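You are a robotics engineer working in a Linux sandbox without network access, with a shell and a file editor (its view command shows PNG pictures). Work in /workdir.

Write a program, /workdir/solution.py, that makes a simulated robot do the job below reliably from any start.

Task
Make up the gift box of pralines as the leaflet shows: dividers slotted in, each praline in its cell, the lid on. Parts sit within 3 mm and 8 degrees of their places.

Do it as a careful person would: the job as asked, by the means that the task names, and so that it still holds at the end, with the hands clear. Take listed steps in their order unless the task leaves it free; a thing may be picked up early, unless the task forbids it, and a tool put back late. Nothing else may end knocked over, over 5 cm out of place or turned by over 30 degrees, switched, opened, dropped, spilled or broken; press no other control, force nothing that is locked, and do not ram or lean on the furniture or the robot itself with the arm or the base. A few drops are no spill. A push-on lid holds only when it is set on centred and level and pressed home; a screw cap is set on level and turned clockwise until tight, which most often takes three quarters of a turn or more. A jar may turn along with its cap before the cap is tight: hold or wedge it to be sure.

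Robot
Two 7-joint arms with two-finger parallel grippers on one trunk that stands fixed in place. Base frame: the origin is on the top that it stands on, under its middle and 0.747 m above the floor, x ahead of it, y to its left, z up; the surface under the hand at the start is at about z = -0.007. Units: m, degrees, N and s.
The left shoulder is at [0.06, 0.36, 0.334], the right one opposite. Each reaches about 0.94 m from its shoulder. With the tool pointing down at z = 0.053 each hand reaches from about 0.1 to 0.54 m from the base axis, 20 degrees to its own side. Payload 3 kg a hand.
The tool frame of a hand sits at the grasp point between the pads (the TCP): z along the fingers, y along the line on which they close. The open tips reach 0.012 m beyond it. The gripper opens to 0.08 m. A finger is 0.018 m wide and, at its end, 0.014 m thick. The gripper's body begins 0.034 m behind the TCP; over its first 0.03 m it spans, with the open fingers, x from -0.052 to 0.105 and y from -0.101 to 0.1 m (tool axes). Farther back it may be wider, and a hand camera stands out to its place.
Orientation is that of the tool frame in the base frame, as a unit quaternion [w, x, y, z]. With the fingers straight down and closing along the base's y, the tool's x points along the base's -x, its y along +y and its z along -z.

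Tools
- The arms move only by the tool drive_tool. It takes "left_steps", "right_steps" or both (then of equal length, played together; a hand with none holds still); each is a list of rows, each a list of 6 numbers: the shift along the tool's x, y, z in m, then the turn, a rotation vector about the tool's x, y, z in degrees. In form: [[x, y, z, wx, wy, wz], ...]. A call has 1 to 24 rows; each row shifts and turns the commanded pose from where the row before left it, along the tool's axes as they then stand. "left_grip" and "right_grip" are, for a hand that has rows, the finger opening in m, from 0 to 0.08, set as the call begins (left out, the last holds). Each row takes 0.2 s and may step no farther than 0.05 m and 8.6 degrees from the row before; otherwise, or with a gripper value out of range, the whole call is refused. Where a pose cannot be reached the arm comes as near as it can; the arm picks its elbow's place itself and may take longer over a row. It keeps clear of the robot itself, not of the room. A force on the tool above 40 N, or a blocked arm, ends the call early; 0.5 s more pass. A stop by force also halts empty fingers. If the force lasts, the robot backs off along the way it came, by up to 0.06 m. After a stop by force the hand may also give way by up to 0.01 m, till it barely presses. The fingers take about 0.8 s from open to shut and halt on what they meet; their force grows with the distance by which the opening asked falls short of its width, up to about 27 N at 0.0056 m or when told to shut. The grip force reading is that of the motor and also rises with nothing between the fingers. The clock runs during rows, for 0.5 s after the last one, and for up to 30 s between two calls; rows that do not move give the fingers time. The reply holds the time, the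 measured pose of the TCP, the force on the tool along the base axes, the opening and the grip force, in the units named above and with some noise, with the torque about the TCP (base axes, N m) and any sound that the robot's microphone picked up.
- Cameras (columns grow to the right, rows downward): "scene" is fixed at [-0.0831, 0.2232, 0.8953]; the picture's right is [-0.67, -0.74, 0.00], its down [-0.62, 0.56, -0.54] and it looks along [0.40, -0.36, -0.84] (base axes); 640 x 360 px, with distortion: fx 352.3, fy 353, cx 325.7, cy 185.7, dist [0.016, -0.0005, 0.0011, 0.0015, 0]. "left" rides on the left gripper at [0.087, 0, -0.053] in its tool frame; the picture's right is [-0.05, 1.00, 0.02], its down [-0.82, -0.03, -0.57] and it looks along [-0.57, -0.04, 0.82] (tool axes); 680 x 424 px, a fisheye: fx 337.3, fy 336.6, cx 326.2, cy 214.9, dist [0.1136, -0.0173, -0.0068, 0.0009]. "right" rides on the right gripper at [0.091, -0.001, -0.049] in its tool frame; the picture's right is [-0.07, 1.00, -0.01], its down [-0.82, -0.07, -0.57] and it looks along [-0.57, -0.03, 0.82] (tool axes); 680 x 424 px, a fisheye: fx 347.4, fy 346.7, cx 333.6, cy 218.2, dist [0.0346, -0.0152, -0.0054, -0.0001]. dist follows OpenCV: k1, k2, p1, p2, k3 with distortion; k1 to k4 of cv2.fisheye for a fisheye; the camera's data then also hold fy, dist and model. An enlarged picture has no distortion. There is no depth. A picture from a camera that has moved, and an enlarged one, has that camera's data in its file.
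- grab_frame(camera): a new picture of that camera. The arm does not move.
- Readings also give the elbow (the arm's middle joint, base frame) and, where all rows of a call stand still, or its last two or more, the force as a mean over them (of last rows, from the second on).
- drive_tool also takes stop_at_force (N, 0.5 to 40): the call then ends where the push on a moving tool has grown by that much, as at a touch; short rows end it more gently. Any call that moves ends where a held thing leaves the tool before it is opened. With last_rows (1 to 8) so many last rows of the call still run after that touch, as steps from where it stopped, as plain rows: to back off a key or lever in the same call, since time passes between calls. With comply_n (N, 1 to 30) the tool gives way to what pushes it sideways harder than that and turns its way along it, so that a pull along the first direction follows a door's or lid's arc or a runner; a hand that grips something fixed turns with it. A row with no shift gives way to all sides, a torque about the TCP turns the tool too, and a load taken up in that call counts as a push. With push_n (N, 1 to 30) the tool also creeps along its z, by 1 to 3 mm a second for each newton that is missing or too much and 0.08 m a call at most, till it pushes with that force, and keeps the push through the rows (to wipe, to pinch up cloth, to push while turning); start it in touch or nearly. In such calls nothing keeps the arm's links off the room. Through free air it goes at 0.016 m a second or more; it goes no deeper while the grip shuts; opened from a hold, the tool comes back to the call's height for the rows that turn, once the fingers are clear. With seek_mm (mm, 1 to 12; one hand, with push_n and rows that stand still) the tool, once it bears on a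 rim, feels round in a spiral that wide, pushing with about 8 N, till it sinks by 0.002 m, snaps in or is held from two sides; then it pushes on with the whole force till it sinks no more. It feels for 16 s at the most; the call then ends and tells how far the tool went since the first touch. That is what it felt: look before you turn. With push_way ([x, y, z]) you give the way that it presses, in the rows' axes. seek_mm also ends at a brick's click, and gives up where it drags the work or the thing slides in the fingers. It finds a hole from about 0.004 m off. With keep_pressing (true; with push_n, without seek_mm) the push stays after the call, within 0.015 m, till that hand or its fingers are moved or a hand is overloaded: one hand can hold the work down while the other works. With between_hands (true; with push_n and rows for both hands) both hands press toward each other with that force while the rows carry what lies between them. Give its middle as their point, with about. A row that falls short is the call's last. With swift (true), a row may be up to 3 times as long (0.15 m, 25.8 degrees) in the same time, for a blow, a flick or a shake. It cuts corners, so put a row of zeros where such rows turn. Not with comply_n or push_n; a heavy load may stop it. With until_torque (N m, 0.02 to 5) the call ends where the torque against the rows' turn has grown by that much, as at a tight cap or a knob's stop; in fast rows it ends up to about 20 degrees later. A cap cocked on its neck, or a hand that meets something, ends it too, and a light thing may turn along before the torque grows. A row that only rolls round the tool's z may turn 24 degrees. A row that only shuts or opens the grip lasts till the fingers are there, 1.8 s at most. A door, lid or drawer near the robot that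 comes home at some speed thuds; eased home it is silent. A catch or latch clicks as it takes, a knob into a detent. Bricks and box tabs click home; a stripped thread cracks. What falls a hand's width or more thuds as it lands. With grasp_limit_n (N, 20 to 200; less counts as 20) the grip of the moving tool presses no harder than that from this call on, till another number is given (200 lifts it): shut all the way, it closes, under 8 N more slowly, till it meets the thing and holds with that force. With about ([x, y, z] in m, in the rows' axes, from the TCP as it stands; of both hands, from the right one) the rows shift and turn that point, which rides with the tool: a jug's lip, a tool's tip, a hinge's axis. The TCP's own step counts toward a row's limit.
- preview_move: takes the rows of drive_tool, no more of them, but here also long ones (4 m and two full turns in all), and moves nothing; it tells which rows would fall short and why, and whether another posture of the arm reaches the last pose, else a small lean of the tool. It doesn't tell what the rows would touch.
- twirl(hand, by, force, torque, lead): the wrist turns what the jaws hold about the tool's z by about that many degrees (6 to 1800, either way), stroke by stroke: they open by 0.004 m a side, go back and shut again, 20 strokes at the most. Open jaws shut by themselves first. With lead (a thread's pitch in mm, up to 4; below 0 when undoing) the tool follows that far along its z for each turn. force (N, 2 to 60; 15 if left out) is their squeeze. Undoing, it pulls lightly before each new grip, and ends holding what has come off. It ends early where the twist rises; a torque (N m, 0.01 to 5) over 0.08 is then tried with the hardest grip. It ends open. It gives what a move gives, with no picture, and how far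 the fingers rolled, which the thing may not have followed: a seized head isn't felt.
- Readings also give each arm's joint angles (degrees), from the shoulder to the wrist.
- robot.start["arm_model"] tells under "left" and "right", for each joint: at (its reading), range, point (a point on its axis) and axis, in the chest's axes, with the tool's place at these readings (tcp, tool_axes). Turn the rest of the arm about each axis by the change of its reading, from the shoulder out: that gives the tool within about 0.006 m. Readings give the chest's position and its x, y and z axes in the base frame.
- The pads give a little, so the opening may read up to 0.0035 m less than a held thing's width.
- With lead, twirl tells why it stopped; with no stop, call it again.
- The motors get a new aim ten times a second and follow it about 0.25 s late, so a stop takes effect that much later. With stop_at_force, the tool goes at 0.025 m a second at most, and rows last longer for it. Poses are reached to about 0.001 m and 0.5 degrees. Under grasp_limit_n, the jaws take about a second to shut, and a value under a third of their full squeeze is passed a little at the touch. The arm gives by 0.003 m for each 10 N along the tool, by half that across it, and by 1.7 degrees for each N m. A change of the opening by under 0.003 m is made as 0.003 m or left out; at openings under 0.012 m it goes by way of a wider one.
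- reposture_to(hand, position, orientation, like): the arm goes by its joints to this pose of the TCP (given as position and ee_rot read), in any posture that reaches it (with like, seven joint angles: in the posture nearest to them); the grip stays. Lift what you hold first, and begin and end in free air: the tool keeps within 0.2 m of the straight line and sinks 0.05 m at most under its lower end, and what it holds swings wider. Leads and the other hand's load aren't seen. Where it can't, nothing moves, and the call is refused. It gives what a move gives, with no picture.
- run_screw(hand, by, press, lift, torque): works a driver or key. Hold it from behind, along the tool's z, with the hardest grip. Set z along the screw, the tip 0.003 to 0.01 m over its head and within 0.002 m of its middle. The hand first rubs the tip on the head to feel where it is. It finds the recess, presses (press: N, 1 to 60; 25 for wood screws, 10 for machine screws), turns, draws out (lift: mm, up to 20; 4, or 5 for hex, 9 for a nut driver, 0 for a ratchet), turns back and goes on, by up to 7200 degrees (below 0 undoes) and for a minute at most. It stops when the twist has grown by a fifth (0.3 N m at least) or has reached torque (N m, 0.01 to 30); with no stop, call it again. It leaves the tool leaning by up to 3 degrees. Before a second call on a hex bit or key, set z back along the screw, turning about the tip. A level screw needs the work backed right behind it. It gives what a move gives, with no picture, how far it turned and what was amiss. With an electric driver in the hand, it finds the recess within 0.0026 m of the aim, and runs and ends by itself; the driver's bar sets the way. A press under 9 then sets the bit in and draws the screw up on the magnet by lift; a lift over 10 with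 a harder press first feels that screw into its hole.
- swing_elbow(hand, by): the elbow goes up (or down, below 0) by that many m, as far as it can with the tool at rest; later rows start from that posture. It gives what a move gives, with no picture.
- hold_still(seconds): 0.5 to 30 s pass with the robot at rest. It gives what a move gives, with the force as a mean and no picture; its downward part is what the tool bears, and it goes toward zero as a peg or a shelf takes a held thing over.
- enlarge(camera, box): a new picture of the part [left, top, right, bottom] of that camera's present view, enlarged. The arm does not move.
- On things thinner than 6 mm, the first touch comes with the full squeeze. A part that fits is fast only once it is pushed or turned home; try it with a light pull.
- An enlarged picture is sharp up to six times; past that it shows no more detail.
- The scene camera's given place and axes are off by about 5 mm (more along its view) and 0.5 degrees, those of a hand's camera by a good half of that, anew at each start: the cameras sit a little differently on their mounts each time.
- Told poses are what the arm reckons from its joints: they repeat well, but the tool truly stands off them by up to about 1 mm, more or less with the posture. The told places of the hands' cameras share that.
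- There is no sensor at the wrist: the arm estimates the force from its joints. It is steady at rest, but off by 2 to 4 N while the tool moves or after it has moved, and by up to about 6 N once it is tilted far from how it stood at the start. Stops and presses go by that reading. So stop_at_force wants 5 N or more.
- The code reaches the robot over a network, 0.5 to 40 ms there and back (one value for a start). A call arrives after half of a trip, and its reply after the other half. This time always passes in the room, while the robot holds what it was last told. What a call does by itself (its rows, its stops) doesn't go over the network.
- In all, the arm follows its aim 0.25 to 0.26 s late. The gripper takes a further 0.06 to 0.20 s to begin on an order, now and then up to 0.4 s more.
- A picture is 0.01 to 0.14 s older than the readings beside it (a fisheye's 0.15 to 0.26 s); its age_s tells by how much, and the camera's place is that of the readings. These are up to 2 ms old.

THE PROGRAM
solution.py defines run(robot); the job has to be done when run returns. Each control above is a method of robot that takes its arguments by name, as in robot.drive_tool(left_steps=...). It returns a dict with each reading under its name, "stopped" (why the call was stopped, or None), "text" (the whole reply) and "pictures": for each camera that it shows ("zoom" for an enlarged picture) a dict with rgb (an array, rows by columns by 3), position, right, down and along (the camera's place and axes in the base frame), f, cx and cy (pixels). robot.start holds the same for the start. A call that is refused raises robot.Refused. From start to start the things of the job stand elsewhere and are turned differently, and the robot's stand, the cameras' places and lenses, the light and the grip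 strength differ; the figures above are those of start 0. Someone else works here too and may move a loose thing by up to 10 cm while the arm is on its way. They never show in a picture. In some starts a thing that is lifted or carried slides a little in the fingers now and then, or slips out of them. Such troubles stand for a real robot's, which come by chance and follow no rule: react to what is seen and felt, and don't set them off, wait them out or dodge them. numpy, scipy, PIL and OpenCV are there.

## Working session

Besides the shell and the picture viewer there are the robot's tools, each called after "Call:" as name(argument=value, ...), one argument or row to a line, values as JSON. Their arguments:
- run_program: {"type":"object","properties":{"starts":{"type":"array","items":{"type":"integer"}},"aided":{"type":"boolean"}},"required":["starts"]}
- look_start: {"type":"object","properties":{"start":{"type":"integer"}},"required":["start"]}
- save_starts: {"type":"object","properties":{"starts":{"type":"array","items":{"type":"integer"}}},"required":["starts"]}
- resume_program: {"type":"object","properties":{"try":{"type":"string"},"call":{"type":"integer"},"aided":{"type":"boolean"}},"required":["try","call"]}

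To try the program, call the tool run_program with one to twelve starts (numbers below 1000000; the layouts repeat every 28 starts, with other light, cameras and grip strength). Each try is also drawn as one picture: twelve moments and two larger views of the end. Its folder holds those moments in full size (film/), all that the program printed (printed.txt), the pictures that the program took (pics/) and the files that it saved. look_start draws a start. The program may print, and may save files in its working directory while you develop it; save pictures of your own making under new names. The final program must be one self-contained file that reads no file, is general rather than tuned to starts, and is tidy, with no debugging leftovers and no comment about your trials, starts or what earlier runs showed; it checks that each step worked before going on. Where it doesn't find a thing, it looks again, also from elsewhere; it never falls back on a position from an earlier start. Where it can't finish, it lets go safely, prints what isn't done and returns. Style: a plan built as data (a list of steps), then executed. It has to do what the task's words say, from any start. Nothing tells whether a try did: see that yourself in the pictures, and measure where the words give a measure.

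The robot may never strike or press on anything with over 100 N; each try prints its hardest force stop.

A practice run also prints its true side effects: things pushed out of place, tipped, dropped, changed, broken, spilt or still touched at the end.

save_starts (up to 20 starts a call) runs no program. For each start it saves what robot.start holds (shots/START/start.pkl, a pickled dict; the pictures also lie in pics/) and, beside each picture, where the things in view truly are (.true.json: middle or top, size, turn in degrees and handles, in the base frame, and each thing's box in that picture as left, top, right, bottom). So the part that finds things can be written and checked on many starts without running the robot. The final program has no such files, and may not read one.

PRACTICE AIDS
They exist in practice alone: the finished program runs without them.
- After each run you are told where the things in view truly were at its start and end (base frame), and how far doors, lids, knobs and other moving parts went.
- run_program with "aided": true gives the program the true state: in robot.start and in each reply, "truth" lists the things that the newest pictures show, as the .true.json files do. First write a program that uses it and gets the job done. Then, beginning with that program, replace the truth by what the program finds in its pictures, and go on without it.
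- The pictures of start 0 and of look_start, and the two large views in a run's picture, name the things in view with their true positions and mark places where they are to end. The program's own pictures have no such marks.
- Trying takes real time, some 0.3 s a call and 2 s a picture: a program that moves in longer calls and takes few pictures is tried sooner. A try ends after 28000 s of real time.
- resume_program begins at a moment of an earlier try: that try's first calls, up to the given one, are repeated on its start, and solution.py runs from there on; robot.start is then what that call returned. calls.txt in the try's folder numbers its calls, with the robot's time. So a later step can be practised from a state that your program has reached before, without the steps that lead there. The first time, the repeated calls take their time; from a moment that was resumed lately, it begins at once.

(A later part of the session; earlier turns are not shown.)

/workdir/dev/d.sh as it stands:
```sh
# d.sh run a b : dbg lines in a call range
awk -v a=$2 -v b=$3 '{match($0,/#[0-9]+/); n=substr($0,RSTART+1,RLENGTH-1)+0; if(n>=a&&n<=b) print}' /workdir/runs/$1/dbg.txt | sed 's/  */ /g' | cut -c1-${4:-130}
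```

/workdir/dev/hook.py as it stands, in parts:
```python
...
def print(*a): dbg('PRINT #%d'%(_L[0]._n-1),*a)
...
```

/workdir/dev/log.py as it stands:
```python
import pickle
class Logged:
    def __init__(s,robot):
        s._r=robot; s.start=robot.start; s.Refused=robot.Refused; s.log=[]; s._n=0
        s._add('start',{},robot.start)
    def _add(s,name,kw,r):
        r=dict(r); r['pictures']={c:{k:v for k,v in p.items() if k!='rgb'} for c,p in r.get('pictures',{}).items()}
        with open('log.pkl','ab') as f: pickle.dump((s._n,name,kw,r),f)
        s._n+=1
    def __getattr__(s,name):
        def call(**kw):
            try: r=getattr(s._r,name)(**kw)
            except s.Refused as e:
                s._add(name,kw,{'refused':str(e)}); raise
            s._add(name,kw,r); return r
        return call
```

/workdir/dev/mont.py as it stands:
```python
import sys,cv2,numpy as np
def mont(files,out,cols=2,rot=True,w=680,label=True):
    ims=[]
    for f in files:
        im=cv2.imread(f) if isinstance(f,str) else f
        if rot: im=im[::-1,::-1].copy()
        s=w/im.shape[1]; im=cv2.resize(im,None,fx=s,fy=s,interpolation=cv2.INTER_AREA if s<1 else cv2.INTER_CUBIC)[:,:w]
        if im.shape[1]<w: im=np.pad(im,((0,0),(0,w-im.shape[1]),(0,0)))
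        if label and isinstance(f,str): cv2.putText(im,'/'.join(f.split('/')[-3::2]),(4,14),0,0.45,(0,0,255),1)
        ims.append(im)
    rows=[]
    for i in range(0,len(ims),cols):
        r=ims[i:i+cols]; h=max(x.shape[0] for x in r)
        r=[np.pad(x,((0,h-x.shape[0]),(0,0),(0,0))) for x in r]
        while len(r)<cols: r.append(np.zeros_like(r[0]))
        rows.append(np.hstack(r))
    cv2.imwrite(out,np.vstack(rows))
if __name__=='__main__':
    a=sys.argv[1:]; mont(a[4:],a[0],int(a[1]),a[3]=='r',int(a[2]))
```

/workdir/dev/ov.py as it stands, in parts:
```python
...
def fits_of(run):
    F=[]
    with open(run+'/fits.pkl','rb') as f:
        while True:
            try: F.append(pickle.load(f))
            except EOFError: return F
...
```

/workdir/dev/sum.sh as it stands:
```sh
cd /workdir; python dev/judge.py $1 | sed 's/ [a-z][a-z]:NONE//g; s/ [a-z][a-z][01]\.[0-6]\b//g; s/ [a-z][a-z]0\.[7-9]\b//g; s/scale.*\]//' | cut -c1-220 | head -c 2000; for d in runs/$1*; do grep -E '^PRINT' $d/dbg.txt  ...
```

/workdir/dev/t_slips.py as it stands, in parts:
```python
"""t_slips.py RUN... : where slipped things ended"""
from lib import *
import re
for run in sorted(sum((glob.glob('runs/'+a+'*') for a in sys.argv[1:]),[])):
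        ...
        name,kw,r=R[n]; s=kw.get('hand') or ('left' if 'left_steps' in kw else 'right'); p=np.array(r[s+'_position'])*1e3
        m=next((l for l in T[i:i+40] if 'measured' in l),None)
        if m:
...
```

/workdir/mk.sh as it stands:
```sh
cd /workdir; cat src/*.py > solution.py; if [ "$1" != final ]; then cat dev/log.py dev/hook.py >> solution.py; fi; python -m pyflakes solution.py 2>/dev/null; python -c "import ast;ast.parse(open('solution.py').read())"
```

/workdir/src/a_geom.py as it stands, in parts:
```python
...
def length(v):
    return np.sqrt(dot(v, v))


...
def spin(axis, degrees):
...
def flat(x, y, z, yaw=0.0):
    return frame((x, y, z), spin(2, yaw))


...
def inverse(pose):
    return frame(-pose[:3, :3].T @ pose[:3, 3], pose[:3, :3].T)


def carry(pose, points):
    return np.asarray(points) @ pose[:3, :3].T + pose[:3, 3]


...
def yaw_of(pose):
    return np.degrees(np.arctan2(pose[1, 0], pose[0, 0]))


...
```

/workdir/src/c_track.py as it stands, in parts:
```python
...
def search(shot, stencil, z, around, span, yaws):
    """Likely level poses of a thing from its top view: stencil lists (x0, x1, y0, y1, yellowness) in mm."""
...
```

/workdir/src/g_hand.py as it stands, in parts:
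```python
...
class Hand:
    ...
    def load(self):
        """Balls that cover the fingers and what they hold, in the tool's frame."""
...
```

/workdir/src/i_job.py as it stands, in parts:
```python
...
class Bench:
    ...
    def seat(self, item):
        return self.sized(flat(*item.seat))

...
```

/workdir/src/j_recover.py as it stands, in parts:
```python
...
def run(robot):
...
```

```bash
cd /workdir; sed -i "s/if 'measured' in l/if 'measured p' in l/" dev/t_slips.py; python dev/t_slips.py 042 043 047 051 2>&1 | head -c 3500; grep -n "def praline_shape" -B8 -A48 src/d_shapes.py | cut -d- -f2- | head -c 5000
```

```text
047 197 408 cher driv [236. -39.  74.] -> [241. -39.  14.] d 5 tilt 12 sc 0.64
051 224 394 whit F [ 197. -202.   79.] -> [ 295. -116.   18.] d 131 tilt 58 sc 0.4
051 226 404 cher F [ 176. -175.   66.] -> [ 153. -276.    9.] d 103 tilt 80 sc 0.7
051 227 362 pist repo [ 297. -296.   81.] -> [ 344. -306.    7.] d 48 tilt 79 sc 0.7
051 229 364 pist F [ 335. -106.   75.] -> [ 360. -174.    6.] d 73 tilt 0 sc 0.69
051 230 438 cher F [ 258. -254.   71.] -> [ 167. -353.    7.] d 134 tilt 80 sc 0.71
051 232 405 cher F [213.  63.  74.] -> [305.  10.  11.] d 106 tilt 80 sc 0.67
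051 233 470 milk F [255. -68.  72.] -> [274. -75.   8.] d 21 tilt 79 sc 0.65
051 235 471 oran F [383. -99.  75.] -> [ 374. -175.   16.] d 77 tilt 2 sc 0.74
051 236 372 cher F [376. -81.  77.] -> [ 390. -120.   11.] d 42 tilt 6 sc 0.7
051 238 302 dark F [302. 140.  86.] -> [343. -35.  10.] d 179 tilt 1 sc 0.71
051 240 292 dark F [ 272. -298.   92.] -> [ 312. -353.    9.] d 68 tilt 0 sc 0.72
051 241 269 dark F [ 403. -325.   65.] -> [ 346. -378.    7.] d 78 tilt 78 sc 0.76

# A flavour's tones against the white of the fingers, then its topping's brightness against the rest.
FLAVOURS = {"white": (0.04, 0.02, 0.12, -1.1), "dark": (-1.28, 0.15, 0.15, 1.05), "pistachio": (-0.32, -0.13, 0.52, -0.44),
            "cherry": (-1.17, 1.22, 0.6, -0.1), "orange": (-0.4, 0.5, 0.84, -0.78), "milk": (-0.79, 0.39, 0.44, 0.9)}
SWEET = rings((12.43, 10.3), (12.43, 20.2), (11.2, 22.4), (7.9, 24.3), (3.2, 25.5))
TOPPING = rings((2.75, 24.6), (3.6, 25.8), (2.75, 27), (0.6, 27.6))


102:def praline_shape(flavour=None):
    """The dark cup, the sweet and its topping; a light sweet also shows at the foot of the cup, a dark one looks slimmer."""
    light, topping = (0, ANY) if flavour is None else (FLAVOURS[flavour][0] > -1, np.sign(FLAVOURS[flavour][3]) * BRIGHT)
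    cup, sweet = (points * (1 if light else [0.985, 0.985, 1]) for points in (rings((12.4, 2.65 if light else 0.8), (13.7, 10.4)), SWEET))

    def shape(eye):
        pieces = [unhidden(eye, outline(eye, cup, -BRIGHT), [block(9, 9, 11, 24)]), outline(eye, sweet, RED if flavour == "cherry" else ANY)]
        return np.vstack(pieces + [outline(eye, TOPPING, topping)[::2]] * (flavour != "cherry"))
    return shape


def tumbled_shape(flavour):
    """A praline that lies anyhow, on any ground: its outlines, and the cup's rim where it crosses the sweet."""
    cup = rings((12.4, 0.8), (13.5, 10.4))
    rim = edges(rings((13.3, 10.4)), {"cherry": RED, "dark": -BRIGHT}.get(flavour, BRIGHT), True)

    def shape(eye):
        pieces = [unhidden(eye, outline(eye, cup, ANY), [block(11, 11, 11, 24)]),
                  unhidden(eye, outline(eye, SWEET, ANY), [block(13, 13, 0, 11)]),
                  rim[dot(unit(rim[:, :2]), unit(eye - rim[:, :3])[:, :2]) > 0.25]]
        return np.vstack(pieces + [outline(eye, TOPPING, ANY)[::2]] * bool(flavour != "cherry" and unit(eye)[2] > 0.7))
    return shape


def leaflet_shape(eye):
    drawings = [(-145, 180, -11), (-48, 180, -11), (48, 177, -11), (145, 178, -11), (-48, 54, -11), (48, 65, -11), (145, 60, 0)]
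    return np.vstack([edges(carry(LEAFLET_FACE @ flat(0, 143.5 * MM, 0), rectangle(200, 143.5, 0) * MM), BRIGHT - YELLOW, True, 15 * MM),
                      *(edges(carry(LEAFLET_FACE @ flat(x * MM, y * MM, 0, yaw), rectangle(42, 17, 0) * MM), -BRIGHT, True, 12 * MM)
                        for x, y, yaw in drawings)])


def pads_shape(opening):
    lines = [([[8.85, 9.6, -5.67], [8.85, 9.6, 9.54], [8.85, 1, 9.54]], -BRIGHT),
             ([[8.85, 13.1, 9.54], [8.85, 10.1, 9.54]], BRIGHT),
             ([[8.85, 1, -5.67], [8.85, 7.5, -5.67]], ANY),
             ([[-8.85, 1, -5.67], [-8.85, 7.5, -5.67]], ANY),
             ([[-8.85, 8.74, -5.67], [8.85, 8.74, -5.67]], -BRIGHT)]
    pad = np.vstack([edges(np.array(line) * MM + [0, opening / 2, 0], tone, pitch=0.7 * MM) for line, tone in lines])
    return lambda eye: np.vstack([pad, pad * [1, -1, 1, -1, 1, -1, 1, 1, 1]])
```

```bash
cd /workdir; python - <<'E'
import re
s=open('dev/t_slips.py').read()
s=s.replace("m=next((l for l in T[i:i+40] if 'measured p' in l),None)","ms=[l for l in itertools.takewhile(lambda l: not re.search(r'^#\\d+ (pick|right_|find_pral)',l),T[i+1:i+400]) if re.search('(measured|find_stray) p ',l)]; m=ms[-1] if ms else None").replace("from lib import *","from lib import *\nimport itertools")
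s=s.replace("        if m:","        if not m: print(run[5:8],run[14:],n,nm,name[:4],p.round(),'-')\n        if m:")
open('dev/t_slips.py','w').write(s)
E
python dev/t_slips.py 037 042 043 047 2>&1 | head -c 2500
```

```text
037 38 432 cher repo [ 203. -196.   70.] -> [380. 120.   5.] d 362 tilt 79 sc 0.22
037 38 435 cher repo [ 220. -161.   82.] -> [380. 120.   5.] d 323 tilt 79 sc 0.22
042 50 283 white repo [ 320. -541.   84.] -
042 50 526 milk driv [ 343. -562.   34.] -
042 90 507 cherry repo [ 250. -278.   67.] -
043 57 260 white driv [ 135. -193.   41.] -
043 57 535 milk repo [261. 104.  99.] -> [176. 131.  12.] d 90 tilt 79 sc 0.64
043 58 350 cherry driv [ 144. -140.   29.] -
043 97 543 milk driv [120. -53.  59.] -
047 197 408 cher driv [236. -39.  74.] -> [241. -39.  14.] d 5 tilt 12 sc 0.64
047 220 461 orange driv [ 421. -446.   34.] -
```

```bash
cd /workdir; cp -r src src_bak_051; sh mk.sh; du -sh runs | cut -f1; df -h /workdir | tail -1
```

```text
11G
/dev/vda        252G   12G   70G  15% /
```

Call:
run_program(
  starts=[242,243,244,245,246,247,248,249,250,251,252,253],
  aided=true,
)

```text
start 242: the program ran to its end; ended at 796 s after 618 calls; force stops 0; side effects: none; picture: runs/052_start242/film.png
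truly, at the start (base frame, m): long praline box middle [0.181, -0.101, 0.001], turned -2.0 degrees; long gold divider middle [0.23, 0.172, 0.007], turned -88.0 degrees; short gold divider middle [0.154, 0.248, 0.007], turned -88.0 degrees; short gold divider middle [0.155, 0.209, 0.007], turned -88.0 degrees; short gold divider middle [0.157, 0.17, 0.007], turned -88.0 degrees; short gold divider middle [0.158, 0.131, 0.007], turned -88.0 degrees; dark praline middle [0.402, -0.231, 0.009], turned 1.0 degrees; white praline middle [0.331, -0.295, 0.009], turned -52.0 degrees; cherry praline middle [0.443, -0.403, 0.009], turned 36.0 degrees; pistachio praline middle [0.35, -0.231, 0.009], turned -126.0 degrees; milk praline middle [0.464, -0.365, 0.009], turned 1.0 degrees; orange praline middle [0.372, -0.311, 0.009], turned -172.0 degrees; dark praline middle [0.451, -0.317, 0.009], turned 6.0 degrees; white praline middle [0.333, -0.348, 0.009], turned 3.0 degrees; cherry praline middle [0.414, -0.351, 0.009], turned 138.0 degrees; pistachio praline middle [0.316, -0.437, 0.009], turned 3.0 degrees
truly, at the end (base frame, m): long praline box middle [0.208, -0.101, 0.001], turned -4.0 degrees; blue box lid middle [0.209, -0.101, 0.024], turned 176.0 degrees; steel praline tray middle [0.396, -0.331, -0.004], turned -91.0 degrees; praline box leaflet middle [0.633, -0.228, 0.118], turned -86.0 degrees; divider rack middle [0.177, 0.171, -0.001], turned -88.0 degrees

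start 243: the program ran to its end; ended at 827 s after 667 calls; force stops 0; side effects: none; picture: runs/052_start243/film.png
truly, at the start (base frame, m): long praline box middle [0.341, 0.013, 0.003], turned 166.0 degrees; long gold divider middle [0.296, 0.304, 0.009], turned -68.0 degrees; short gold divider middle [0.203, 0.347, 0.009], turned -68.0 degrees; short gold divider middle [0.217, 0.313, 0.009], turned -68.0 degrees; short gold divider middle [0.231, 0.278, 0.009], turned -68.0 degrees; short gold divider middle [0.245, 0.243, 0.009], turned -68.0 degrees; short gold divider middle [0.259, 0.208, 0.009], turned -68.0 degrees; dark praline middle [0.332, -0.274, 0.012], turned -123.0 degrees; white praline middle [0.324, -0.452, 0.012], turned 84.0 degrees; cherry praline middle [0.314, -0.329, 0.012], turned 126.0 degrees; pistachio praline middle [0.246, -0.408, 0.012], turned -101.0 degrees; milk praline middle [0.343, -0.378, 0.012], turned -178.0 degrees; orange praline middle [0.256, -0.359, 0.012], turned -64.0 degrees; dark praline middle [0.262, -0.448, 0.012], turned -116.0 degrees; white praline middle [0.307, -0.407, 0.012], turned 96.0 degrees; cherry praline middle [0.377, -0.309, 0.012], turned -22.0 degrees
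truly, at the end (base frame, m): long praline box middle [0.342, 0.007, 0.003], turned 165.0 degrees; blue box lid middle [0.342, 0.007, 0.025], turned 165.0 degrees; steel praline tray middle [0.311, -0.362, -0.001], turned -75.0 degrees; praline box leaflet middle [0.597, -0.275, 0.128], turned -99.0 degrees; divider rack middle [0.248, 0.285, 0.001], turned -68.0 degrees

start 244: the program ran to its end; ended at 767 s after 610 calls; force stops 0; side effects: none; picture: runs/052_start244/film.png
truly, at the start (base frame, m): long praline box middle [0.22, -0.052, 0.002], turned 12.0 degrees; long gold divider middle [0.286, 0.235, 0.007], turned -93.0 degrees; short gold divider middle [0.22, 0.312, 0.007], turned -93.0 degrees; short gold divider middle [0.218, 0.275, 0.007], turned -93.0 degrees; short gold divider middle [0.217, 0.238, 0.007], turned -93.0 degrees; short gold divider middle [0.215, 0.202, 0.007], turned -93.0 degrees; short gold divider middle [0.213, 0.165, 0.007], turned -93.0 degrees; dark praline middle [0.413, -0.491, 0.01], turned -132.0 degrees; white praline middle [0.41, -0.386, 0.01], turned -5.0 degrees; cherry praline middle [0.429, -0.338, 0.01], turned -133.0 degrees; pistachio praline middle [0.362, -0.514, 0.01], turned 26.0 degrees; milk praline middle [0.488, -0.417, 0.01], turned 137.0 degrees; orange praline middle [0.476, -0.322, 0.01], turned -89.0 degrees; dark praline middle [0.37, -0.456, 0.01], turned 105.0 degrees; white praline middle [0.348, -0.397, 0.01], turned -42.0 degrees; cherry praline middle [0.441, -0.417, 0.01], turned -44.0 degrees
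truly, at the end (base frame, m): long praline box middle [0.22, -0.051, 0.002], turned 9.0 degrees; blue box lid middle [0.22, -0.051, 0.023], turned 9.0 degrees; divider rack middle [0.236, 0.238, 0.0], turned -92.0 degrees; steel praline tray middle [0.424, -0.414, -0.002], turned -86.0 degrees; praline box leaflet middle [0.604, -0.172, 0.133], turned -77.0 degrees

start 245: the program ran to its end; ended at 701 s after 564 calls; force stops 0; side effects: none; picture: runs/052_start245/film.png
truly, at the start (base frame, m): long praline box middle [0.282, -0.099, 0.001], turned 20.0 degrees; long gold divider middle [0.286, 0.205, 0.007], turned -59.0 degrees; short gold divider middle [0.181, 0.234, 0.007], turned -59.0 degrees; short gold divider middle [0.202, 0.2, 0.007], turned -59.0 degrees; short gold divider middle [0.222, 0.166, 0.007], turned -59.0 degrees; short gold divider middle [0.243, 0.132, 0.007], turned -59.0 degrees; short gold divider middle [0.263, 0.098, 0.007], turned -59.0 degrees; dark praline middle [0.276, -0.381, 0.009], turned -111.0 degrees; white praline middle [0.298, -0.426, 0.009], turned 142.0 degrees; cherry praline middle [0.216, -0.396, 0.009], turned -72.0 degrees; pistachio praline middle [0.356, -0.403, 0.009], turned -139.0 degrees; milk praline middle [0.216, -0.324, 0.009], turned -58.0 degrees; orange praline middle [0.247, -0.443, 0.009], turned 98.0 degrees; dark praline middle [0.361, -0.46, 0.009], turned 52.0 degrees; white praline middle [0.259, -0.306, 0.009], turned -78.0 degrees; cherry praline middle [0.26, -0.486, 0.009], turned -56.0 degrees
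truly, at the end (base frame, m): long praline box middle [0.288, -0.103, 0.001], turned 19.0 degrees; blue box lid middle [0.288, -0.103, 0.024], turned 19.0 degrees; divider rack middle [0.257, 0.144, -0.002], turned -56.0 degrees; steel praline tray middle [0.3, -0.391, -0.004], turned -66.0 degrees

start 246: the program ran to its end; ended at 861 s after 665 calls; force stops 0; side effects: none; picture: runs/052_start246/film.png
truly, at the start (base frame, m): long praline box middle [0.249, -0.193, 0.005], turned -124.0 degrees; long gold divider middle [0.244, 0.128, 0.011], turned -97.0 degrees; short gold divider middle [0.183, 0.21, 0.011], turned -97.0 degrees; short gold divider middle [0.179, 0.173, 0.011], turned -97.0 degrees; short gold divider middle [0.175, 0.136, 0.011], turned -97.0 degrees; short gold divider middle [0.171, 0.099, 0.011], turned -97.0 degrees; short gold divider middle [0.166, 0.062, 0.011], turned -97.0 degrees; dark praline middle [0.242, -0.441, 0.013], turned -45.0 degrees; white praline middle [0.266, -0.537, 0.013], turned -126.0 degrees; cherry praline middle [0.332, -0.505, 0.013], turned -161.0 degrees; pistachio praline middle [0.21, -0.574, 0.013], turned 15.0 degrees; milk praline middle [0.342, -0.561, 0.013], turned -138.0 degrees; orange praline middle [0.294, -0.416, 0.013], turned -146.0 degrees; dark praline middle [0.206, -0.485, 0.013], turned 22.0 degrees; white praline middle [0.252, -0.597, 0.013], turned -145.0 degrees; cherry praline middle [0.301, -0.564, 0.013], turned -107.0 degrees
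truly, at the end (base frame, m): long praline box middle [0.254, -0.171, 0.005], turned -124.0 degrees; blue box lid middle [0.254, -0.171, 0.027], turned 56.0 degrees; divider rack middle [0.194, 0.135, 0.003], turned -96.0 degrees; praline box leaflet middle [0.584, -0.276, 0.13], turned -107.0 degrees; steel praline tray middle [0.265, -0.513, 0.001], turned -63.0 degrees

start 247: the program ran to its end; ended at 743 s after 633 calls; force stops 0; side effects: none; picture: runs/052_start247/film.png
truly, at the start (base frame, m): long praline box middle [0.359, -0.111, 0.006], turned 58.0 degrees; long gold divider middle [0.271, 0.193, 0.012], turned -61.0 degrees; short gold divider middle [0.169, 0.227, 0.012], turned -61.0 degrees; short gold divider middle [0.188, 0.193, 0.012], turned -61.0 degrees; short gold divider middle [0.206, 0.158, 0.012], turned -61.0 degrees; short gold divider middle [0.225, 0.123, 0.012], turned -61.0 degrees; short gold divider middle [0.244, 0.089, 0.012], turned -61.0 degrees; dark praline middle [0.406, -0.477, 0.014], turned 43.0 degrees; white praline middle [0.527, -0.355, 0.014], turned 21.0 degrees; cherry praline middle [0.406, -0.327, 0.014], turned 71.0 degrees; pistachio praline middle [0.512, -0.289, 0.014], turned 84.0 degrees; milk praline middle [0.47, -0.287, 0.014], turned -56.0 degrees; orange praline middle [0.461, -0.329, 0.014], turned 115.0 degrees; dark praline middle [0.431, -0.273, 0.014], turned 111.0 degrees; white praline middle [0.53, -0.465, 0.014], turned -52.0 degrees; cherry praline middle [0.451, -0.387, 0.014], turned -136.0 degrees
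truly, at the end (base frame, m): long praline box middle [0.359, -0.109, 0.006], turned 58.0 degrees; long gold divider middle [0.359, -0.109, 0.008], turned 58.0 degrees; short gold divider middle [0.358, -0.109, 0.008], turned -122.0 degrees; short gold divider middle [0.381, -0.074, 0.008], turned -122.0 degrees; short gold divider middle [0.337, -0.144, 0.008], turned -122.0 degrees; short gold divider middle [0.403, -0.039, 0.008], turned -122.0 degrees; short gold divider middle [0.315, -0.179, 0.008], turned -122.0 degrees; dark praline middle [0.321, -0.208, 0.014], turned 96.0 degrees; white praline middle [0.374, -0.046, 0.014], turned 74.0 degrees; cherry praline middle [0.365, -0.137, 0.014], turned 84.0 degrees; pistachio praline middle [0.33, -0.115, 0.014], turned 113.0 degrees; milk praline middle [0.308, -0.151, 0.014], turned -64.0 degrees; orange praline middle [0.286, -0.185, 0.014], turned 109.0 degrees; dark praline middle [0.396, -0.01, 0.014], turned 164.0 degrees; white praline middle [0.343, -0.173, 0.014], turned 111.0 degrees; cherry praline middle [0.353, -0.081, 0.014], turned -83.0 degrees

start 248: the program ran to its end; ended at 695 s after 557 calls; force stops 0; side effects: none; picture: runs/052_start248/film.png
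truly, at the start (base frame, m): long praline box middle [0.333, -0.199, 0.004], turned 4.0 degrees; long gold divider middle [0.238, 0.11, 0.01], turned -98.0 degrees; short gold divider middle [0.175, 0.199, 0.01], turned -98.0 degrees; short gold divider middle [0.17, 0.16, 0.01], turned -98.0 degrees; short gold divider middle [0.165, 0.12, 0.01], turned -98.0 degrees; short gold divider middle [0.159, 0.081, 0.01], turned -98.0 degrees; short gold divider middle [0.154, 0.042, 0.01], turned -98.0 degrees; dark praline middle [0.334, -0.536, 0.013], turned -32.0 degrees; white praline middle [0.305, -0.567, 0.013], turned 179.0 degrees; cherry praline middle [0.305, -0.417, 0.013], turned -44.0 degrees; pistachio praline middle [0.284, -0.459, 0.013], turned -8.0 degrees; milk praline middle [0.351, -0.624, 0.013], turned 18.0 degrees; orange praline middle [0.296, -0.504, 0.013], turned -89.0 degrees; dark praline middle [0.399, -0.512, 0.013], turned -147.0 degrees; white praline middle [0.244, -0.585, 0.013], turned 9.0 degrees; cherry praline middle [0.343, -0.486, 0.013], turned 129.0 degrees
truly, at the end (base frame, m): long praline box middle [0.333, -0.205, 0.004], turned 4.0 degrees; blue box lid middle [0.332, -0.206, 0.027], turned -176.0 degrees; divider rack middle [0.184, 0.119, 0.002], turned -98.0 degrees; praline box leaflet middle [0.648, -0.314, 0.135], turned -86.0 degrees

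start 249: the program ran to its end; ended at 805 s after 635 calls; force stops 0; side effects: none; picture: runs/052_start249/film.png
truly, at the start (base frame, m): long praline box middle [0.279, -0.035, 0.002], turned 53.0 degrees; long gold divider middle [0.327, 0.267, 0.008], turned -93.0 degrees; short gold divider middle [0.258, 0.347, 0.008], turned -93.0 degrees; short gold divider middle [0.256, 0.309, 0.008], turned -93.0 degrees; short gold divider middle [0.255, 0.27, 0.008], turned -93.0 degrees; short gold divider middle [0.253, 0.232, 0.008], turned -93.0 degrees; short gold divider middle [0.251, 0.193, 0.008], turned -93.0 degrees; dark praline middle [0.376, -0.446, 0.01], turned 64.0 degrees; white praline middle [0.391, -0.277, 0.01], turned -179.0 degrees; cherry praline middle [0.318, -0.396, 0.01], turned 23.0 degrees; pistachio praline middle [0.421, -0.451, 0.01], turned -101.0 degrees; milk praline middle [0.29, -0.352, 0.01], turned -127.0 degrees; orange praline middle [0.43, -0.39, 0.01], turned 165.0 degrees; dark praline middle [0.368, -0.337, 0.01], turned -13.0 degrees; white praline middle [0.295, -0.464, 0.01], turned 166.0 degrees; cherry praline middle [0.383, -0.393, 0.01], turned -156.0 degrees
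truly, at the end (base frame, m): long praline box middle [0.273, -0.031, 0.002], turned 53.0 degrees; blue box lid middle [0.273, -0.032, 0.024], turned -127.0 degrees; divider rack middle [0.274, 0.27, 0.0], turned -93.0 degrees; praline box leaflet middle [0.58, -0.037, 0.118], turned -89.0 degrees; steel praline tray middle [0.357, -0.38, -0.003], turned -85.0 degrees

start 250: the program ran to its end; ended at 680 s after 557 calls; force stops 0; side effects: none; picture: runs/052_start250/film.png
truly, at the start (base frame, m): long praline box middle [0.293, -0.046, 0.002], turned -88.0 degrees; long gold divider middle [0.349, 0.239, 0.008], turned -80.0 degrees; short gold divider middle [0.265, 0.302, 0.008], turned -80.0 degrees; short gold divider middle [0.272, 0.265, 0.008], turned -80.0 degrees; short gold divider middle [0.279, 0.227, 0.008], turned -80.0 degrees; short gold divider middle [0.285, 0.189, 0.008], turned -80.0 degrees; short gold divider middle [0.292, 0.152, 0.008], turned -80.0 degrees; dark praline middle [0.284, -0.314, 0.01], turned -156.0 degrees; white praline middle [0.385, -0.433, 0.01], turned -124.0 degrees; cherry praline middle [0.316, -0.433, 0.01], turned 168.0 degrees; pistachio praline middle [0.291, -0.369, 0.01], turned 143.0 degrees; milk praline middle [0.378, -0.498, 0.01], turned 68.0 degrees; orange praline middle [0.266, -0.419, 0.01], turned -31.0 degrees; dark praline middle [0.327, -0.488, 0.01], turned 116.0 degrees; white praline middle [0.262, -0.484, 0.01], turned -117.0 degrees; cherry praline middle [0.231, -0.378, 0.01], turned -141.0 degrees
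truly, at the end (base frame, m): long praline box middle [0.29, -0.051, 0.002], turned -89.0 degrees; blue box lid middle [0.29, -0.051, 0.024], turned 91.0 degrees; divider rack middle [0.298, 0.229, 0.0], turned -80.0 degrees; steel praline tray middle [0.304, -0.405, -0.003], turned -91.0 degrees

start 251: the program ran to its end; ended at 763 s after 606 calls; force stops 0; side effects: none; picture: runs/052_start251/film.png
truly, at the start (base frame, m): long praline box middle [0.298, 0.109, 0.003], turned 172.0 degrees; long gold divider middle [0.452, 0.363, 0.009], turned -90.0 degrees; short gold divider middle [0.379, 0.441, 0.009], turned -90.0 degrees; short gold divider middle [0.379, 0.402, 0.009], turned -90.0 degrees; short gold divider middle [0.379, 0.363, 0.009], turned -90.0 degrees; short gold divider middle [0.379, 0.324, 0.009], turned -90.0 degrees; short gold divider middle [0.379, 0.285, 0.009], turned -90.0 degrees; dark praline middle [0.242, -0.269, 0.012], turned -172.0 degrees; white praline middle [0.361, -0.167, 0.012], turned -74.0 degrees; cherry praline middle [0.238, -0.183, 0.012], turned 15.0 degrees; pistachio praline middle [0.355, -0.347, 0.012], turned 176.0 degrees; milk praline middle [0.242, -0.223, 0.012], turned -3.0 degrees; orange praline middle [0.323, -0.24, 0.012], turned -156.0 degrees; dark praline middle [0.305, -0.17, 0.012], turned -146.0 degrees; white praline middle [0.338, -0.297, 0.012], turned 90.0 degrees; cherry praline middle [0.229, -0.342, 0.012], turned 23.0 degrees
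truly, at the end (base frame, m): long praline box middle [0.297, 0.113, 0.003], turned 171.0 degrees; long gold divider middle [0.297, 0.113, 0.005], turned 171.0 degrees; short gold divider middle [0.297, 0.114, 0.005], turned 172.0 degrees; short gold divider middle [0.377, 0.101, 0.005], turned 171.0 degrees; short gold divider middle [0.337, 0.107, 0.005], turned 172.0 degrees; short gold divider middle [0.215, 0.125, 0.005], turned 171.0 degrees; short gold divider middle [0.256, 0.119, 0.005], turned 172.0 degrees; blue box lid middle [0.297, 0.113, 0.026], turned 171.0 degrees; steel praline tray middle [0.293, -0.255, -0.001], turned -95.0 degrees; praline box leaflet middle [0.601, -0.128, 0.117], turned -99.0 degrees; divider rack middle [0.398, 0.361, 0.001], turned -90.0 degrees

start 252: the program ran to its end; ended at 877 s after 691 calls; force stops 0; side effects: none; picture: runs/052_start252/film.png
truly, at the start (base frame, m): long praline box middle [0.217, -0.178, 0.001], turned -150.0 degrees; long gold divider middle [0.267, 0.133, 0.007], turned -82.0 degrees; short gold divider middle [0.183, 0.201, 0.007], turned -82.0 degrees; short gold divider middle [0.188, 0.161, 0.007], turned -82.0 degrees; short gold divider middle [0.194, 0.122, 0.007], turned -82.0 degrees; short gold divider middle [0.199, 0.083, 0.007], turned -82.0 degrees; short gold divider middle [0.205, 0.044, 0.007], turned -82.0 degrees; dark praline middle [0.411, -0.453, 0.01], turned -1.0 degrees; white praline middle [0.374, -0.546, 0.01], turned 64.0 degrees; cherry praline middle [0.411, -0.495, 0.01], turned 139.0 degrees; pistachio praline middle [0.47, -0.386, 0.01], turned -80.0 degrees; milk praline middle [0.348, -0.377, 0.01], turned -44.0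 degrees; orange praline middle [0.396, -0.41, 0.01], turned 72.0 degrees; dark praline middle [0.493, -0.492, 0.01], turned -128.0 degrees; white praline middle [0.458, -0.45, 0.01], turned 145.0 degrees; cherry praline middle [0.359, -0.493, 0.01], turned 165.0 degrees
truly, at the end (base frame, m): long praline box middle [0.256, -0.164, 0.001], turned -150.0 degrees; blue box lid middle [0.256, -0.164, 0.025], turned -150.0 degrees; divider rack middle [0.213, 0.125, -0.001], turned -82.0 degrees; steel praline tray middle [0.419, -0.476, -0.003], turned -91.0 degrees

start 253: the program ran to its end; ended at 784 s after 625 calls; force stops 0; side effects: none; picture: runs/052_start253/film.png
truly, at the start (base frame, m): long praline box middle [0.322, 0.211, 0.007], turned -14.0 degrees; long gold divider middle [0.369, 0.438, 0.013], turned -117.0 degrees; short gold divider middle [0.341, 0.537, 0.013], turned -117.0 degrees; short gold divider middle [0.323, 0.504, 0.013], turned -117.0 degrees; short gold divider middle [0.306, 0.47, 0.013], turned -117.0 degrees; short gold divider middle [0.289, 0.437, 0.013], turned -117.0 degrees; short gold divider middle [0.272, 0.403, 0.013], turned -117.0 degrees; dark praline middle [0.156, -0.102, 0.016], turned 83.0 degrees; white praline middle [0.134, -0.193, 0.016], turned 57.0 degrees; cherry praline middle [0.295, -0.208, 0.016], turned -122.0 degrees; pistachio praline middle [0.161, -0.164, 0.016], turned -88.0 degrees; milk praline middle [0.208, -0.147, 0.016], turned -120.0 degrees; orange praline middle [0.296, -0.073, 0.016], turned 118.0 degrees; dark praline middle [0.199, -0.191, 0.016], turned -96.0 degrees; white praline middle [0.241, -0.098, 0.016], turned 61.0 degrees; cherry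 praline middle [0.236, -0.039, 0.016], turned 101.0 degrees
truly, at the end (base frame, m): long praline box middle [0.321, 0.216, 0.007], turned -15.0 degrees; long gold divider middle [0.321, 0.216, 0.009], turned 165.0 degrees; blue box lid middle [0.321, 0.215, 0.029], turned 165.0 degrees; praline box leaflet middle [0.614, 0.018, 0.14], turned -90.0 degrees; divider rack middle [0.323, 0.46, 0.005], turned -117.0 degrees; steel praline tray middle [0.224, -0.13, 0.003], turned -98.0 degrees
```

```bash
cd /workdir; sh dev/sum.sh 052 | cut -c1-200 | head -c 3500; python dev/t_first.py 052 | tail -n 1 | head -c 300; cat dev/judge.py | head -c 2500
```

```text
052_start242  pi2.1 li1.0z1
052_start243  da1.7 li0.0z1
052_start244  li0.0z0
052_start245  ch2.0 li0.0z0
052_start246  li0.0z1
052_start247 
052_start248  ch2.5 li1.4z0
052_start249  ch1.9 li1.0z-1
052_start250  li0.0z-0
052_start251  li0.0z1
052_start252  pi7.3z67t1 li0.0z1
052_start253  da3.5 or1.7 li1.0z1
246 #402 cherry: the cherry is not where it was.
247 #534 lid: stopped in row 6 (left hand): the held thing left the tool
249 #493 milk: the milk is not where it was.
249 #546 milk: the milk did not come up with the hand.
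252 #509 orange: the orange is not where it was.
253 #539 milk: the left hand did not get to its place.
60 0.0 [(12.0, 24, 0), (22.0, 24, 0), (32.0, 8, 0), (42.0, 4, 0)] ex sd 0.5565339131441949
"""judge.py run : last true place of every part relative to the box (aided runs)"""
from lib import *
for run in sorted(glob.glob('runs/'+sys.argv[1]+'*')):
    L,P=load(run); last={}; s=None
    plan=items()
    for n,name,kw,r in L:
        tr=r.get('truth') or []
        b=[t for t in tr if 'praline box' in t['name']]
        if b: box=b[0]; s=max(box['size'])/.2612
        if not tr or s is None: continue
        B=flat(*box['centre'][:2],box['centre'][2]-box['size'][2]/2,box['yaw'])
        if not b and not any('lid' in t['name'] for t in tr): continue
        for t in tr:
            p=carry(inverse(B),t['centre'])
            for k,st in enumerate(plan):
                if st.name.split()[0] in t['name'] and t is not box and 'praline box' not in t['name'] and (b or st.name=='lid'):
                    d=p-np.array(st.seat[:3])*s-[0,0,t['size'][2]/2]
                    if length(d[:2])<.019: last[k]=(n,d*1e3,t.get('tilt',0),(t['yaw']-box['yaw']+45)%90-45)
    print(run[5:],'scale %.3f'%s,[l.split()[1] for l in open(run+'/dbg.txt') if l.startswith('scale')],' '.join((plan[k].name[:2]+('%.1f'%length(last[k][1][:2])+('z%.0f'%last[k][1][2] if abs(last[k][1][2])>1.4 or k==18 else '')+('t%d'%last[k][2] if last[k][2] else '') if k in last else ':NONE')) for k in range(19)))
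```

```bash
cd /workdir; sh dev/d.sh 052_start247 525 640 140 | grep -v -E "sight|see_box|look_over|check [a-z]* cpu" | head -c 3500; echo; grep -A3 "check dark" runs/052_start253/dbg.txt | grep -E "check \[|see_box" | cut -c1-150
```

```text
 #529 see_part p [397.3 214.5 -2.9] yaw 116.28 tilt [-0.02 -0.08] s 1.0385 score 0.87 share 0.93
 #531 see_part p [397.4 214.4 -2.4] yaw 116.27 tilt [ 0.05 -0.02] s 1.0385 score 0.85 share 0.87
!! #534 pick: stopped in row 6 (left hand): the held thing left the tool; the commanded pose is now the measured one
PRINT #534 Setback with the lid: stopped in row 6 (left hand): the held thing left the tool; the commanded pose is now the measured one.
#535 recover lid cpu 55
#538 find_stray lid cpu 55
 #551 measured p [394.6 215.3 13.8] yaw 115.83 tilt [-0.12 -0.28] s 1.0385 score 0.80 share 0.96
#552 find_box cpu 59
 #555 good? find_box p [ 356.5 -105.7 -2.6] yaw 57.76 tilt [ 0.05 -0.04] s 1.0451 score 0.55 share 1.00
 #555 find_box p [ 356.5 -105.7 -2.6] yaw 57.78 tilt [ 0.1 -0.07] s 1.0450 score 0.55 share 1.00
 #555 find_box p [381.3 -66.9 -1.4] yaw 57.80 tilt [0.14 0. ] s 1.0579 score 0.44 share 1.00
 #555 find_box p [ 331.8 -145.4 -0.3] yaw 57.77 tilt [ 0.12 -0.08] s 1.0561 score 0.46 share 1.00
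 #559 find_box p [ 358.2 -108. -4.2] yaw 57.72 tilt [ 0.18 -0.03] s 1.0450 score 0.78 share 0.90
 #559 good? find_box p [ 358.2 -108. -4.2] yaw 57.72 tilt [ 0.18 -0.03] s 1.0450 score 0.78 share 0.90
 #561 check [-1. -0.1 -0.1 0. 0. 0. ] score 0.70 share 1.00
 #563 check [0.9 0.5 0. 0. 0. 0. ] score 0.88 share 1.00
 #565 check [-1.7 -0.9 -0. 0. 0. 0. ] score 0.88 share 1.00
 #567 check [-1.5 -0.9 0.2 0. 0. 0. ] score 0.81 share 1.00
 #569 check [-1. 0. -0. 0. 0. 0.] score 0.67 share 1.00
 #571 check [-2.8 0.1 0.1 0. 0. 0. ] score 0.85 share 1.00
#572 pick pistachio cpu 63
#572 choose pistachio cpu 63
 #577 see_part p [ 328.8 -115.4 0.7] yaw 57.74 tilt [ 0.01 -0.01] s 1.0385 score 0.80 share 1.00
 #579 see_part p [ 328.3 -115.6 0.8] yaw 57.74 tilt [ 0.03 -0.03] s 1.0385 score 0.81 share 1.00
 #584 see_held [ 0.3 -0.1 -0.3 -180. -0. -0.5] score 0.76 share 0.72
#585 place pistachio cpu 63
#586 put_in cpu 63
 #587 see_held [ 0.3 -0.1 -0.4 -180. -0. -1.1] score 0.78 share 0.72
 #589 see_held [ 0.3 -0.1 -0.4 -180. -0. -1.5] score 0.79 share 0.72
 #593 check [ 0.5 0.5 -0. 0. 0. 0. ] score 0.84 share 1.00
 #595 check [0.1 0.1 0. 0. 0. 0. ] score 0.86 share 1.00
 #597 check [ 0.4 0.1 -0.1 0. 0. 0. ] score 0.61 share 1.00
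 #599 check [-1.9 0.1 0.2 0. 0. 0. ] score 0.72 share 1.00
 #601 check [-0.9 0.5 0. 0. 0. 0. ] score 0.87 share 1.00
 #603 check [0.5 0.6 0.1 0. 0. 0. ] score 0.82 share 1.00
 #605 check [-0.5 0.5 0. 0. 0. 0. ] score 0.74 share 1.00
#606 pick lid cpu 65
#606 choose lid cpu 65
 #610 see_part p [395.6 214.9 -2.9] yaw 115.75 tilt [-0.11 -0.14] s 1.0385 score 0.84 share 0.93
 #612 see_part p [394.9 214.3 -2.6] yaw 115.74 tilt [ 0.02 -0.01] s 1.0385 score 0.87 share 0.85
 #616 see_held [ -0.6 -0.1 -0.1 -179.9 0.3 0.3] score 0.89 share 0.62
 #616 see_held [ -0.7 -0.1 -0.2 -179.9 0.4 0.5] score 0.89 share 0.62
#617 place lid cpu 65
#619 put_in cpu 65
 #620 see_held [ -0.6 -0.1 -0.3 -179.9 0.3 0.3] score 0.78 share 0.62
 #620 see_held [ -0.6 -0.1 -0.3 -179.9 0.3 0.3] score 0.78 share 0.62
 #622 see_held [ -0.6 -0.1 -0.2 -179.9 0.3 0.4] score 0.90 share 0.62
 #622 see_held [ -0.6 -0.1 -0.3 -179.9 0.3 0.4] score 0.90 share 0.62
 #630 check [-1.8 0.2 2.6 0.1 0.5 -0.2] score 0.84 share 0.68

   #297 see_box p [321.2 215.   -0.1] yaw 165.44 tilt [-0.2  -0.39] s 0.9877 score 0.77 share 0.48
   #297 check [-0.6  1.4  0.1  0.   0.   0. ] score 0.65 share 1.00
   #320 see_box p [321.3 215.7  -0.6] yaw 165.42 tilt [-0.14 -0.05] s 0.9877 score 0.81 share 0.36
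   #320 check [1.  1.7 0.  0.  0.  0. ] score 0.72 share 1.00
   #560 see_box p [322.3 215.7  -0.8] yaw 165.05 tilt [0.01 0.07] s 0.9877 score 0.76 share 0.53
   #560 check [1.3 1.9 0.2 0.  0.  0. ] score 0.80 share 1.00
   #592 see_box p [321.2 215.1  -0.8] yaw 165.34 tilt [ 0.04 -0.2 ] s 0.9877 score 0.74 share 0.57
   #592 check [-0.7  1.5  0.   0.   0.   0. ] score 0.66 share 1.00
```

View /workdir/runs/052_start247/film.png

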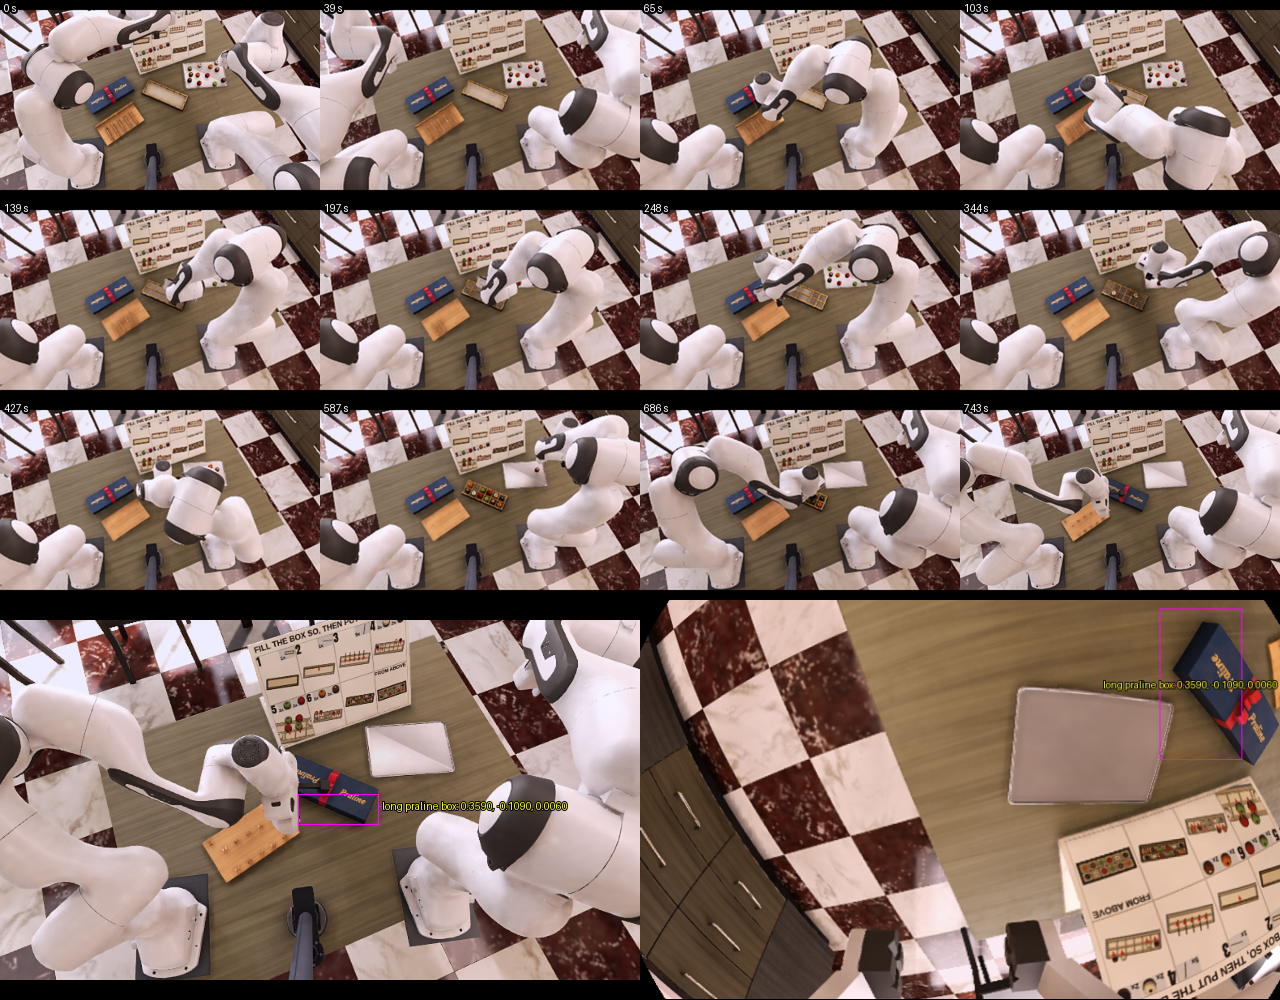

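```bash
cd /workdir; cat > dev/t_x.py <<'E'
from lib import *
for run in ('runs/052_start247','runs/052_start250','runs/051_start233'):
    L,P=load(run); print(run)
    for n,name,kw,r in L[-9:]:
        tr=r.get('truth') or []
        print(n,name[:5],kw.get('camera',''),(np.array(r.get('left_position',[0,0,0]))*1e3).round(1),r.get('left_force'),len(tr),[(t['name'],t['centre'],t.get('tilt')) for t in tr if 'lid' in t['name']],''.join(t['name'][0] for t in tr))
E
python dev/t_x.py | head -c 3500
```

```text
runs/052_start247
625 drive  [ 359.3 -108.9   51.1] [-1.4, -1.4, -1.2] 16 [] llsssssdwcpmodwc
626 drive  [ 359.4 -108.6   96. ] [-1.0, -1.2, -0.3] 16 [] llsssssdwcpmodwc
627 repos  [326.8 -41.2 126.1] [-1.8, -2.2, -2.7] 16 [] llsssssdwcpmodwc
628 repos  [287.9  -8.5 141.1] [-0.9, -2.5, -1.3] 16 [] llsssssdwcpmodwc
629 drive  [287.9  -8.5 141. ] [-1.0, -2.3, -1.2] 16 [] llsssssdwcpmodwc
630 grab_ left [0. 0. 0.] None 16 [] llsssssdwcpmodwc
631 grab_ left [0. 0. 0.] None 16 [] llsssssdwcpmodwc
632 grab_ right [0. 0. 0.] None 16 [] llsssssdwcpmodwc
633 grab_ scene [0. 0. 0.] None 16 [] llsssssdwcpmodwc
runs/052_start250
549 drive  [290.  -51.1  46. ] [-0.9, 0.1, 2.7] 16 [] llsssssdwcpmodwc
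550 drive  [289.7 -50.9  91.1] [-0.2, -0.8, 2.5] 16 [] llsssssdwcpmodwc
551 repos  [293.2 -24.  105.5] [1.2, -1.3, 4.3] 16 [] llsssssdwcpmodwc
552 repos  [202.9  18.7 121.1] [-1.4, 0.1, 0.6] 16 [] llsssssdwcpmodwc
553 drive  [203.3  18.3 121. ] [-2.0, -0.8, 0.8] 16 [] llsssssdwcpmodwc
554 grab_ left [0. 0. 0.] None 16 [] llsssssdwcpmodwc
555 grab_ left [0. 0. 0.] None 16 [] llsssssdwcpmodwc
556 grab_ right [0. 0. 0.] None 16 [] llsssssdwcpmodwc
557 grab_ scene [0. 0. 0.] None 4 [('blue box lid', [0.29, -0.051, 0.024], 0)] lbds
runs/051_start233
834 drive  [280.6  23.4  46.5] [-2.9, 0.4, 4.6] 16 [] llsssssdwcpmodwc
835 drive  [280.6  23.4  46.4] [-1.7, -1.2, 0.5] 16 [] llsssssdwcpmodwc
836 drive  [280.5  23.6  91.8] [-1.2, -0.4, -1.6] 16 [] llsssssdwcpmodwc
837 repos  [260.   66.  140.5] [-2.1, -0.3, -0.4] 16 [] llsssssdwcpmodwc
838 drive  [260.1  66.3 140.4] [-1.9, -0.3, 0.1] 16 [] llsssssdwcpmodwc
839 grab_ left [0. 0. 0.] None 16 [] llsssssdwcpmodwc
840 grab_ left [0. 0. 0.] None 16 [] llsssssdwcpmodwc
841 grab_ right [0. 0. 0.] None 16 [] llsssssdwcpmodwc
842 grab_ scene [0. 0. 0.] None 16 [] llsssssdwcpmodwc
```

```bash
cd /workdir; cat > dev/t_off.py <<'E'
"""t_off.py RUN... : praline offsets by vision (put / look_over) and by truth"""
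from lib import *
from ov import fits_of
rows=[]
for run in sorted(sum((glob.glob('runs/'+a+'*') for a in sys.argv[1:]),[])):
    L,P=load(run); R={n:r for n,_,_,r in L}; F=fits_of(run); seen={}
    yaws=[(e[0],yaw_of(e[5][0])) for e in F if e[1]=='see_box']
    for a,b in zip(F,F[1:]):
        if b[1]=='check' and a[1]=='see_box' and tuple(b[4])==(1.5,1.5,.3,0,0,0,0):
            B=a[5][0]; s=b[3]; seat=carry(inverse(B),b[2][:3,3]); c=carry(inverse(B),b[5][0][:3,3])-seat
            tr=R[b[0]].get('truth') or []; box=[t for t in tr if t['name']=='long praline box']
            if not box: continue
            near=np.array([y for n,y in yaws if abs(n-b[0])<25]); y0=yaw_of(B); yw=y0+np.median((near-y0+180)%360-180)
            st=max(box[0]['size'])/.2612; T=flat(*box[0]['centre'],yw)
            ts=[carry(inverse(T),t['centre'])-seat*st/s for t in tr if t['name'].endswith(' praline')]; ts=[t for t in ts if length(t[:2])<.008]
            key=tuple(np.round(seat[:2]*100/s)); k=seen[key]=seen.get(key,-1)+1
            tool=yaw_of(inverse(B)@b[7]); Rz=spin(2,-tool)[:2,:2]
            rows.append((int(run[5:8])*1000+int(run.split('start')[1]),k,*(c[:2]*1e3),*(ts[0][:2]*1e3 if ts else (np.nan,)*2),*(Rz@c[:2]*1e3),*(Rz@ts[0][:2]*1e3 if ts else (np.nan,)*2),seat[0]/s*1e3,seat[1]/s*1e3,s/st))
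A=np.array(rows); np.save('/tmp/off.npy',A)
for k in (0,1):
    a=A[A[:,1]==k]; t=a[~np.isnan(a[:,4])]
    print(k,len(a),'vis sd',a[:,2:4].std(0).round(2),'tool mean',a[:,6:8].mean(0).round(2),'sd',a[:,6:8].std(0).round(2),'| truth',len(t),'sd',t[:,4:6].std(0).round(2),'tool mean',t[:,8:10].mean(0).round(2),'sd',t[:,8:10].std(0).round(2),'| diff mean',(t[:,8:10]-t[:,6:8]).mean(0).round(2),'sd',(t[:,8:10]-t[:,6:8]).std(0).round(2),'box',(t[:,4:6]-t[:,2:4]).std(0).round(2))
    print('  vis >',[(x,int((length(a[:,2:4])>x).sum())) for x in (1.5,1.8,2,2.2,2.4,3)],'truth >',[(x,int((length(t[:,4:6])>x).sum())) for x in (1.5,2,2.5,3)])
E
python dev/t_off.py 047 051 052 2>&1 | tail -n 8 | head -c 2000
```

```text
0 411 vis sd [0.76 0.7 ] tool mean [-0.34  0.09] sd [0.84 0.49] | truth 310 sd [0.75 0.77] tool mean [-0.02  0.15] sd [0.9  0.58] | diff mean [0.32 0.03] sd [0.62 0.47] box [0.65 0.52]
  vis > [(1.5, 42), (1.8, 21), (2, 14), (2.2, 8), (2.4, 6), (3, 3)] truth > [(1.5, 40), (2, 12), (2.5, 5), (3, 3)]
1 396 vis sd [0.92 0.67] tool mean [-0.37  0.01] sd [0.83 0.7 ] | truth 297 sd [0.72 0.73] tool mean [-0.02 -0.01] sd [0.76 0.7 ] | diff mean [ 0.39 -0.01] sd [0.64 0.57] box [0.76 0.51]
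  vis > [(1.5, 65), (1.8, 33), (2, 19), (2.2, 11), (2.4, 7), (3, 3)] truth > [(1.5, 33), (2, 6), (2.5, 1), (3, 1)]
```

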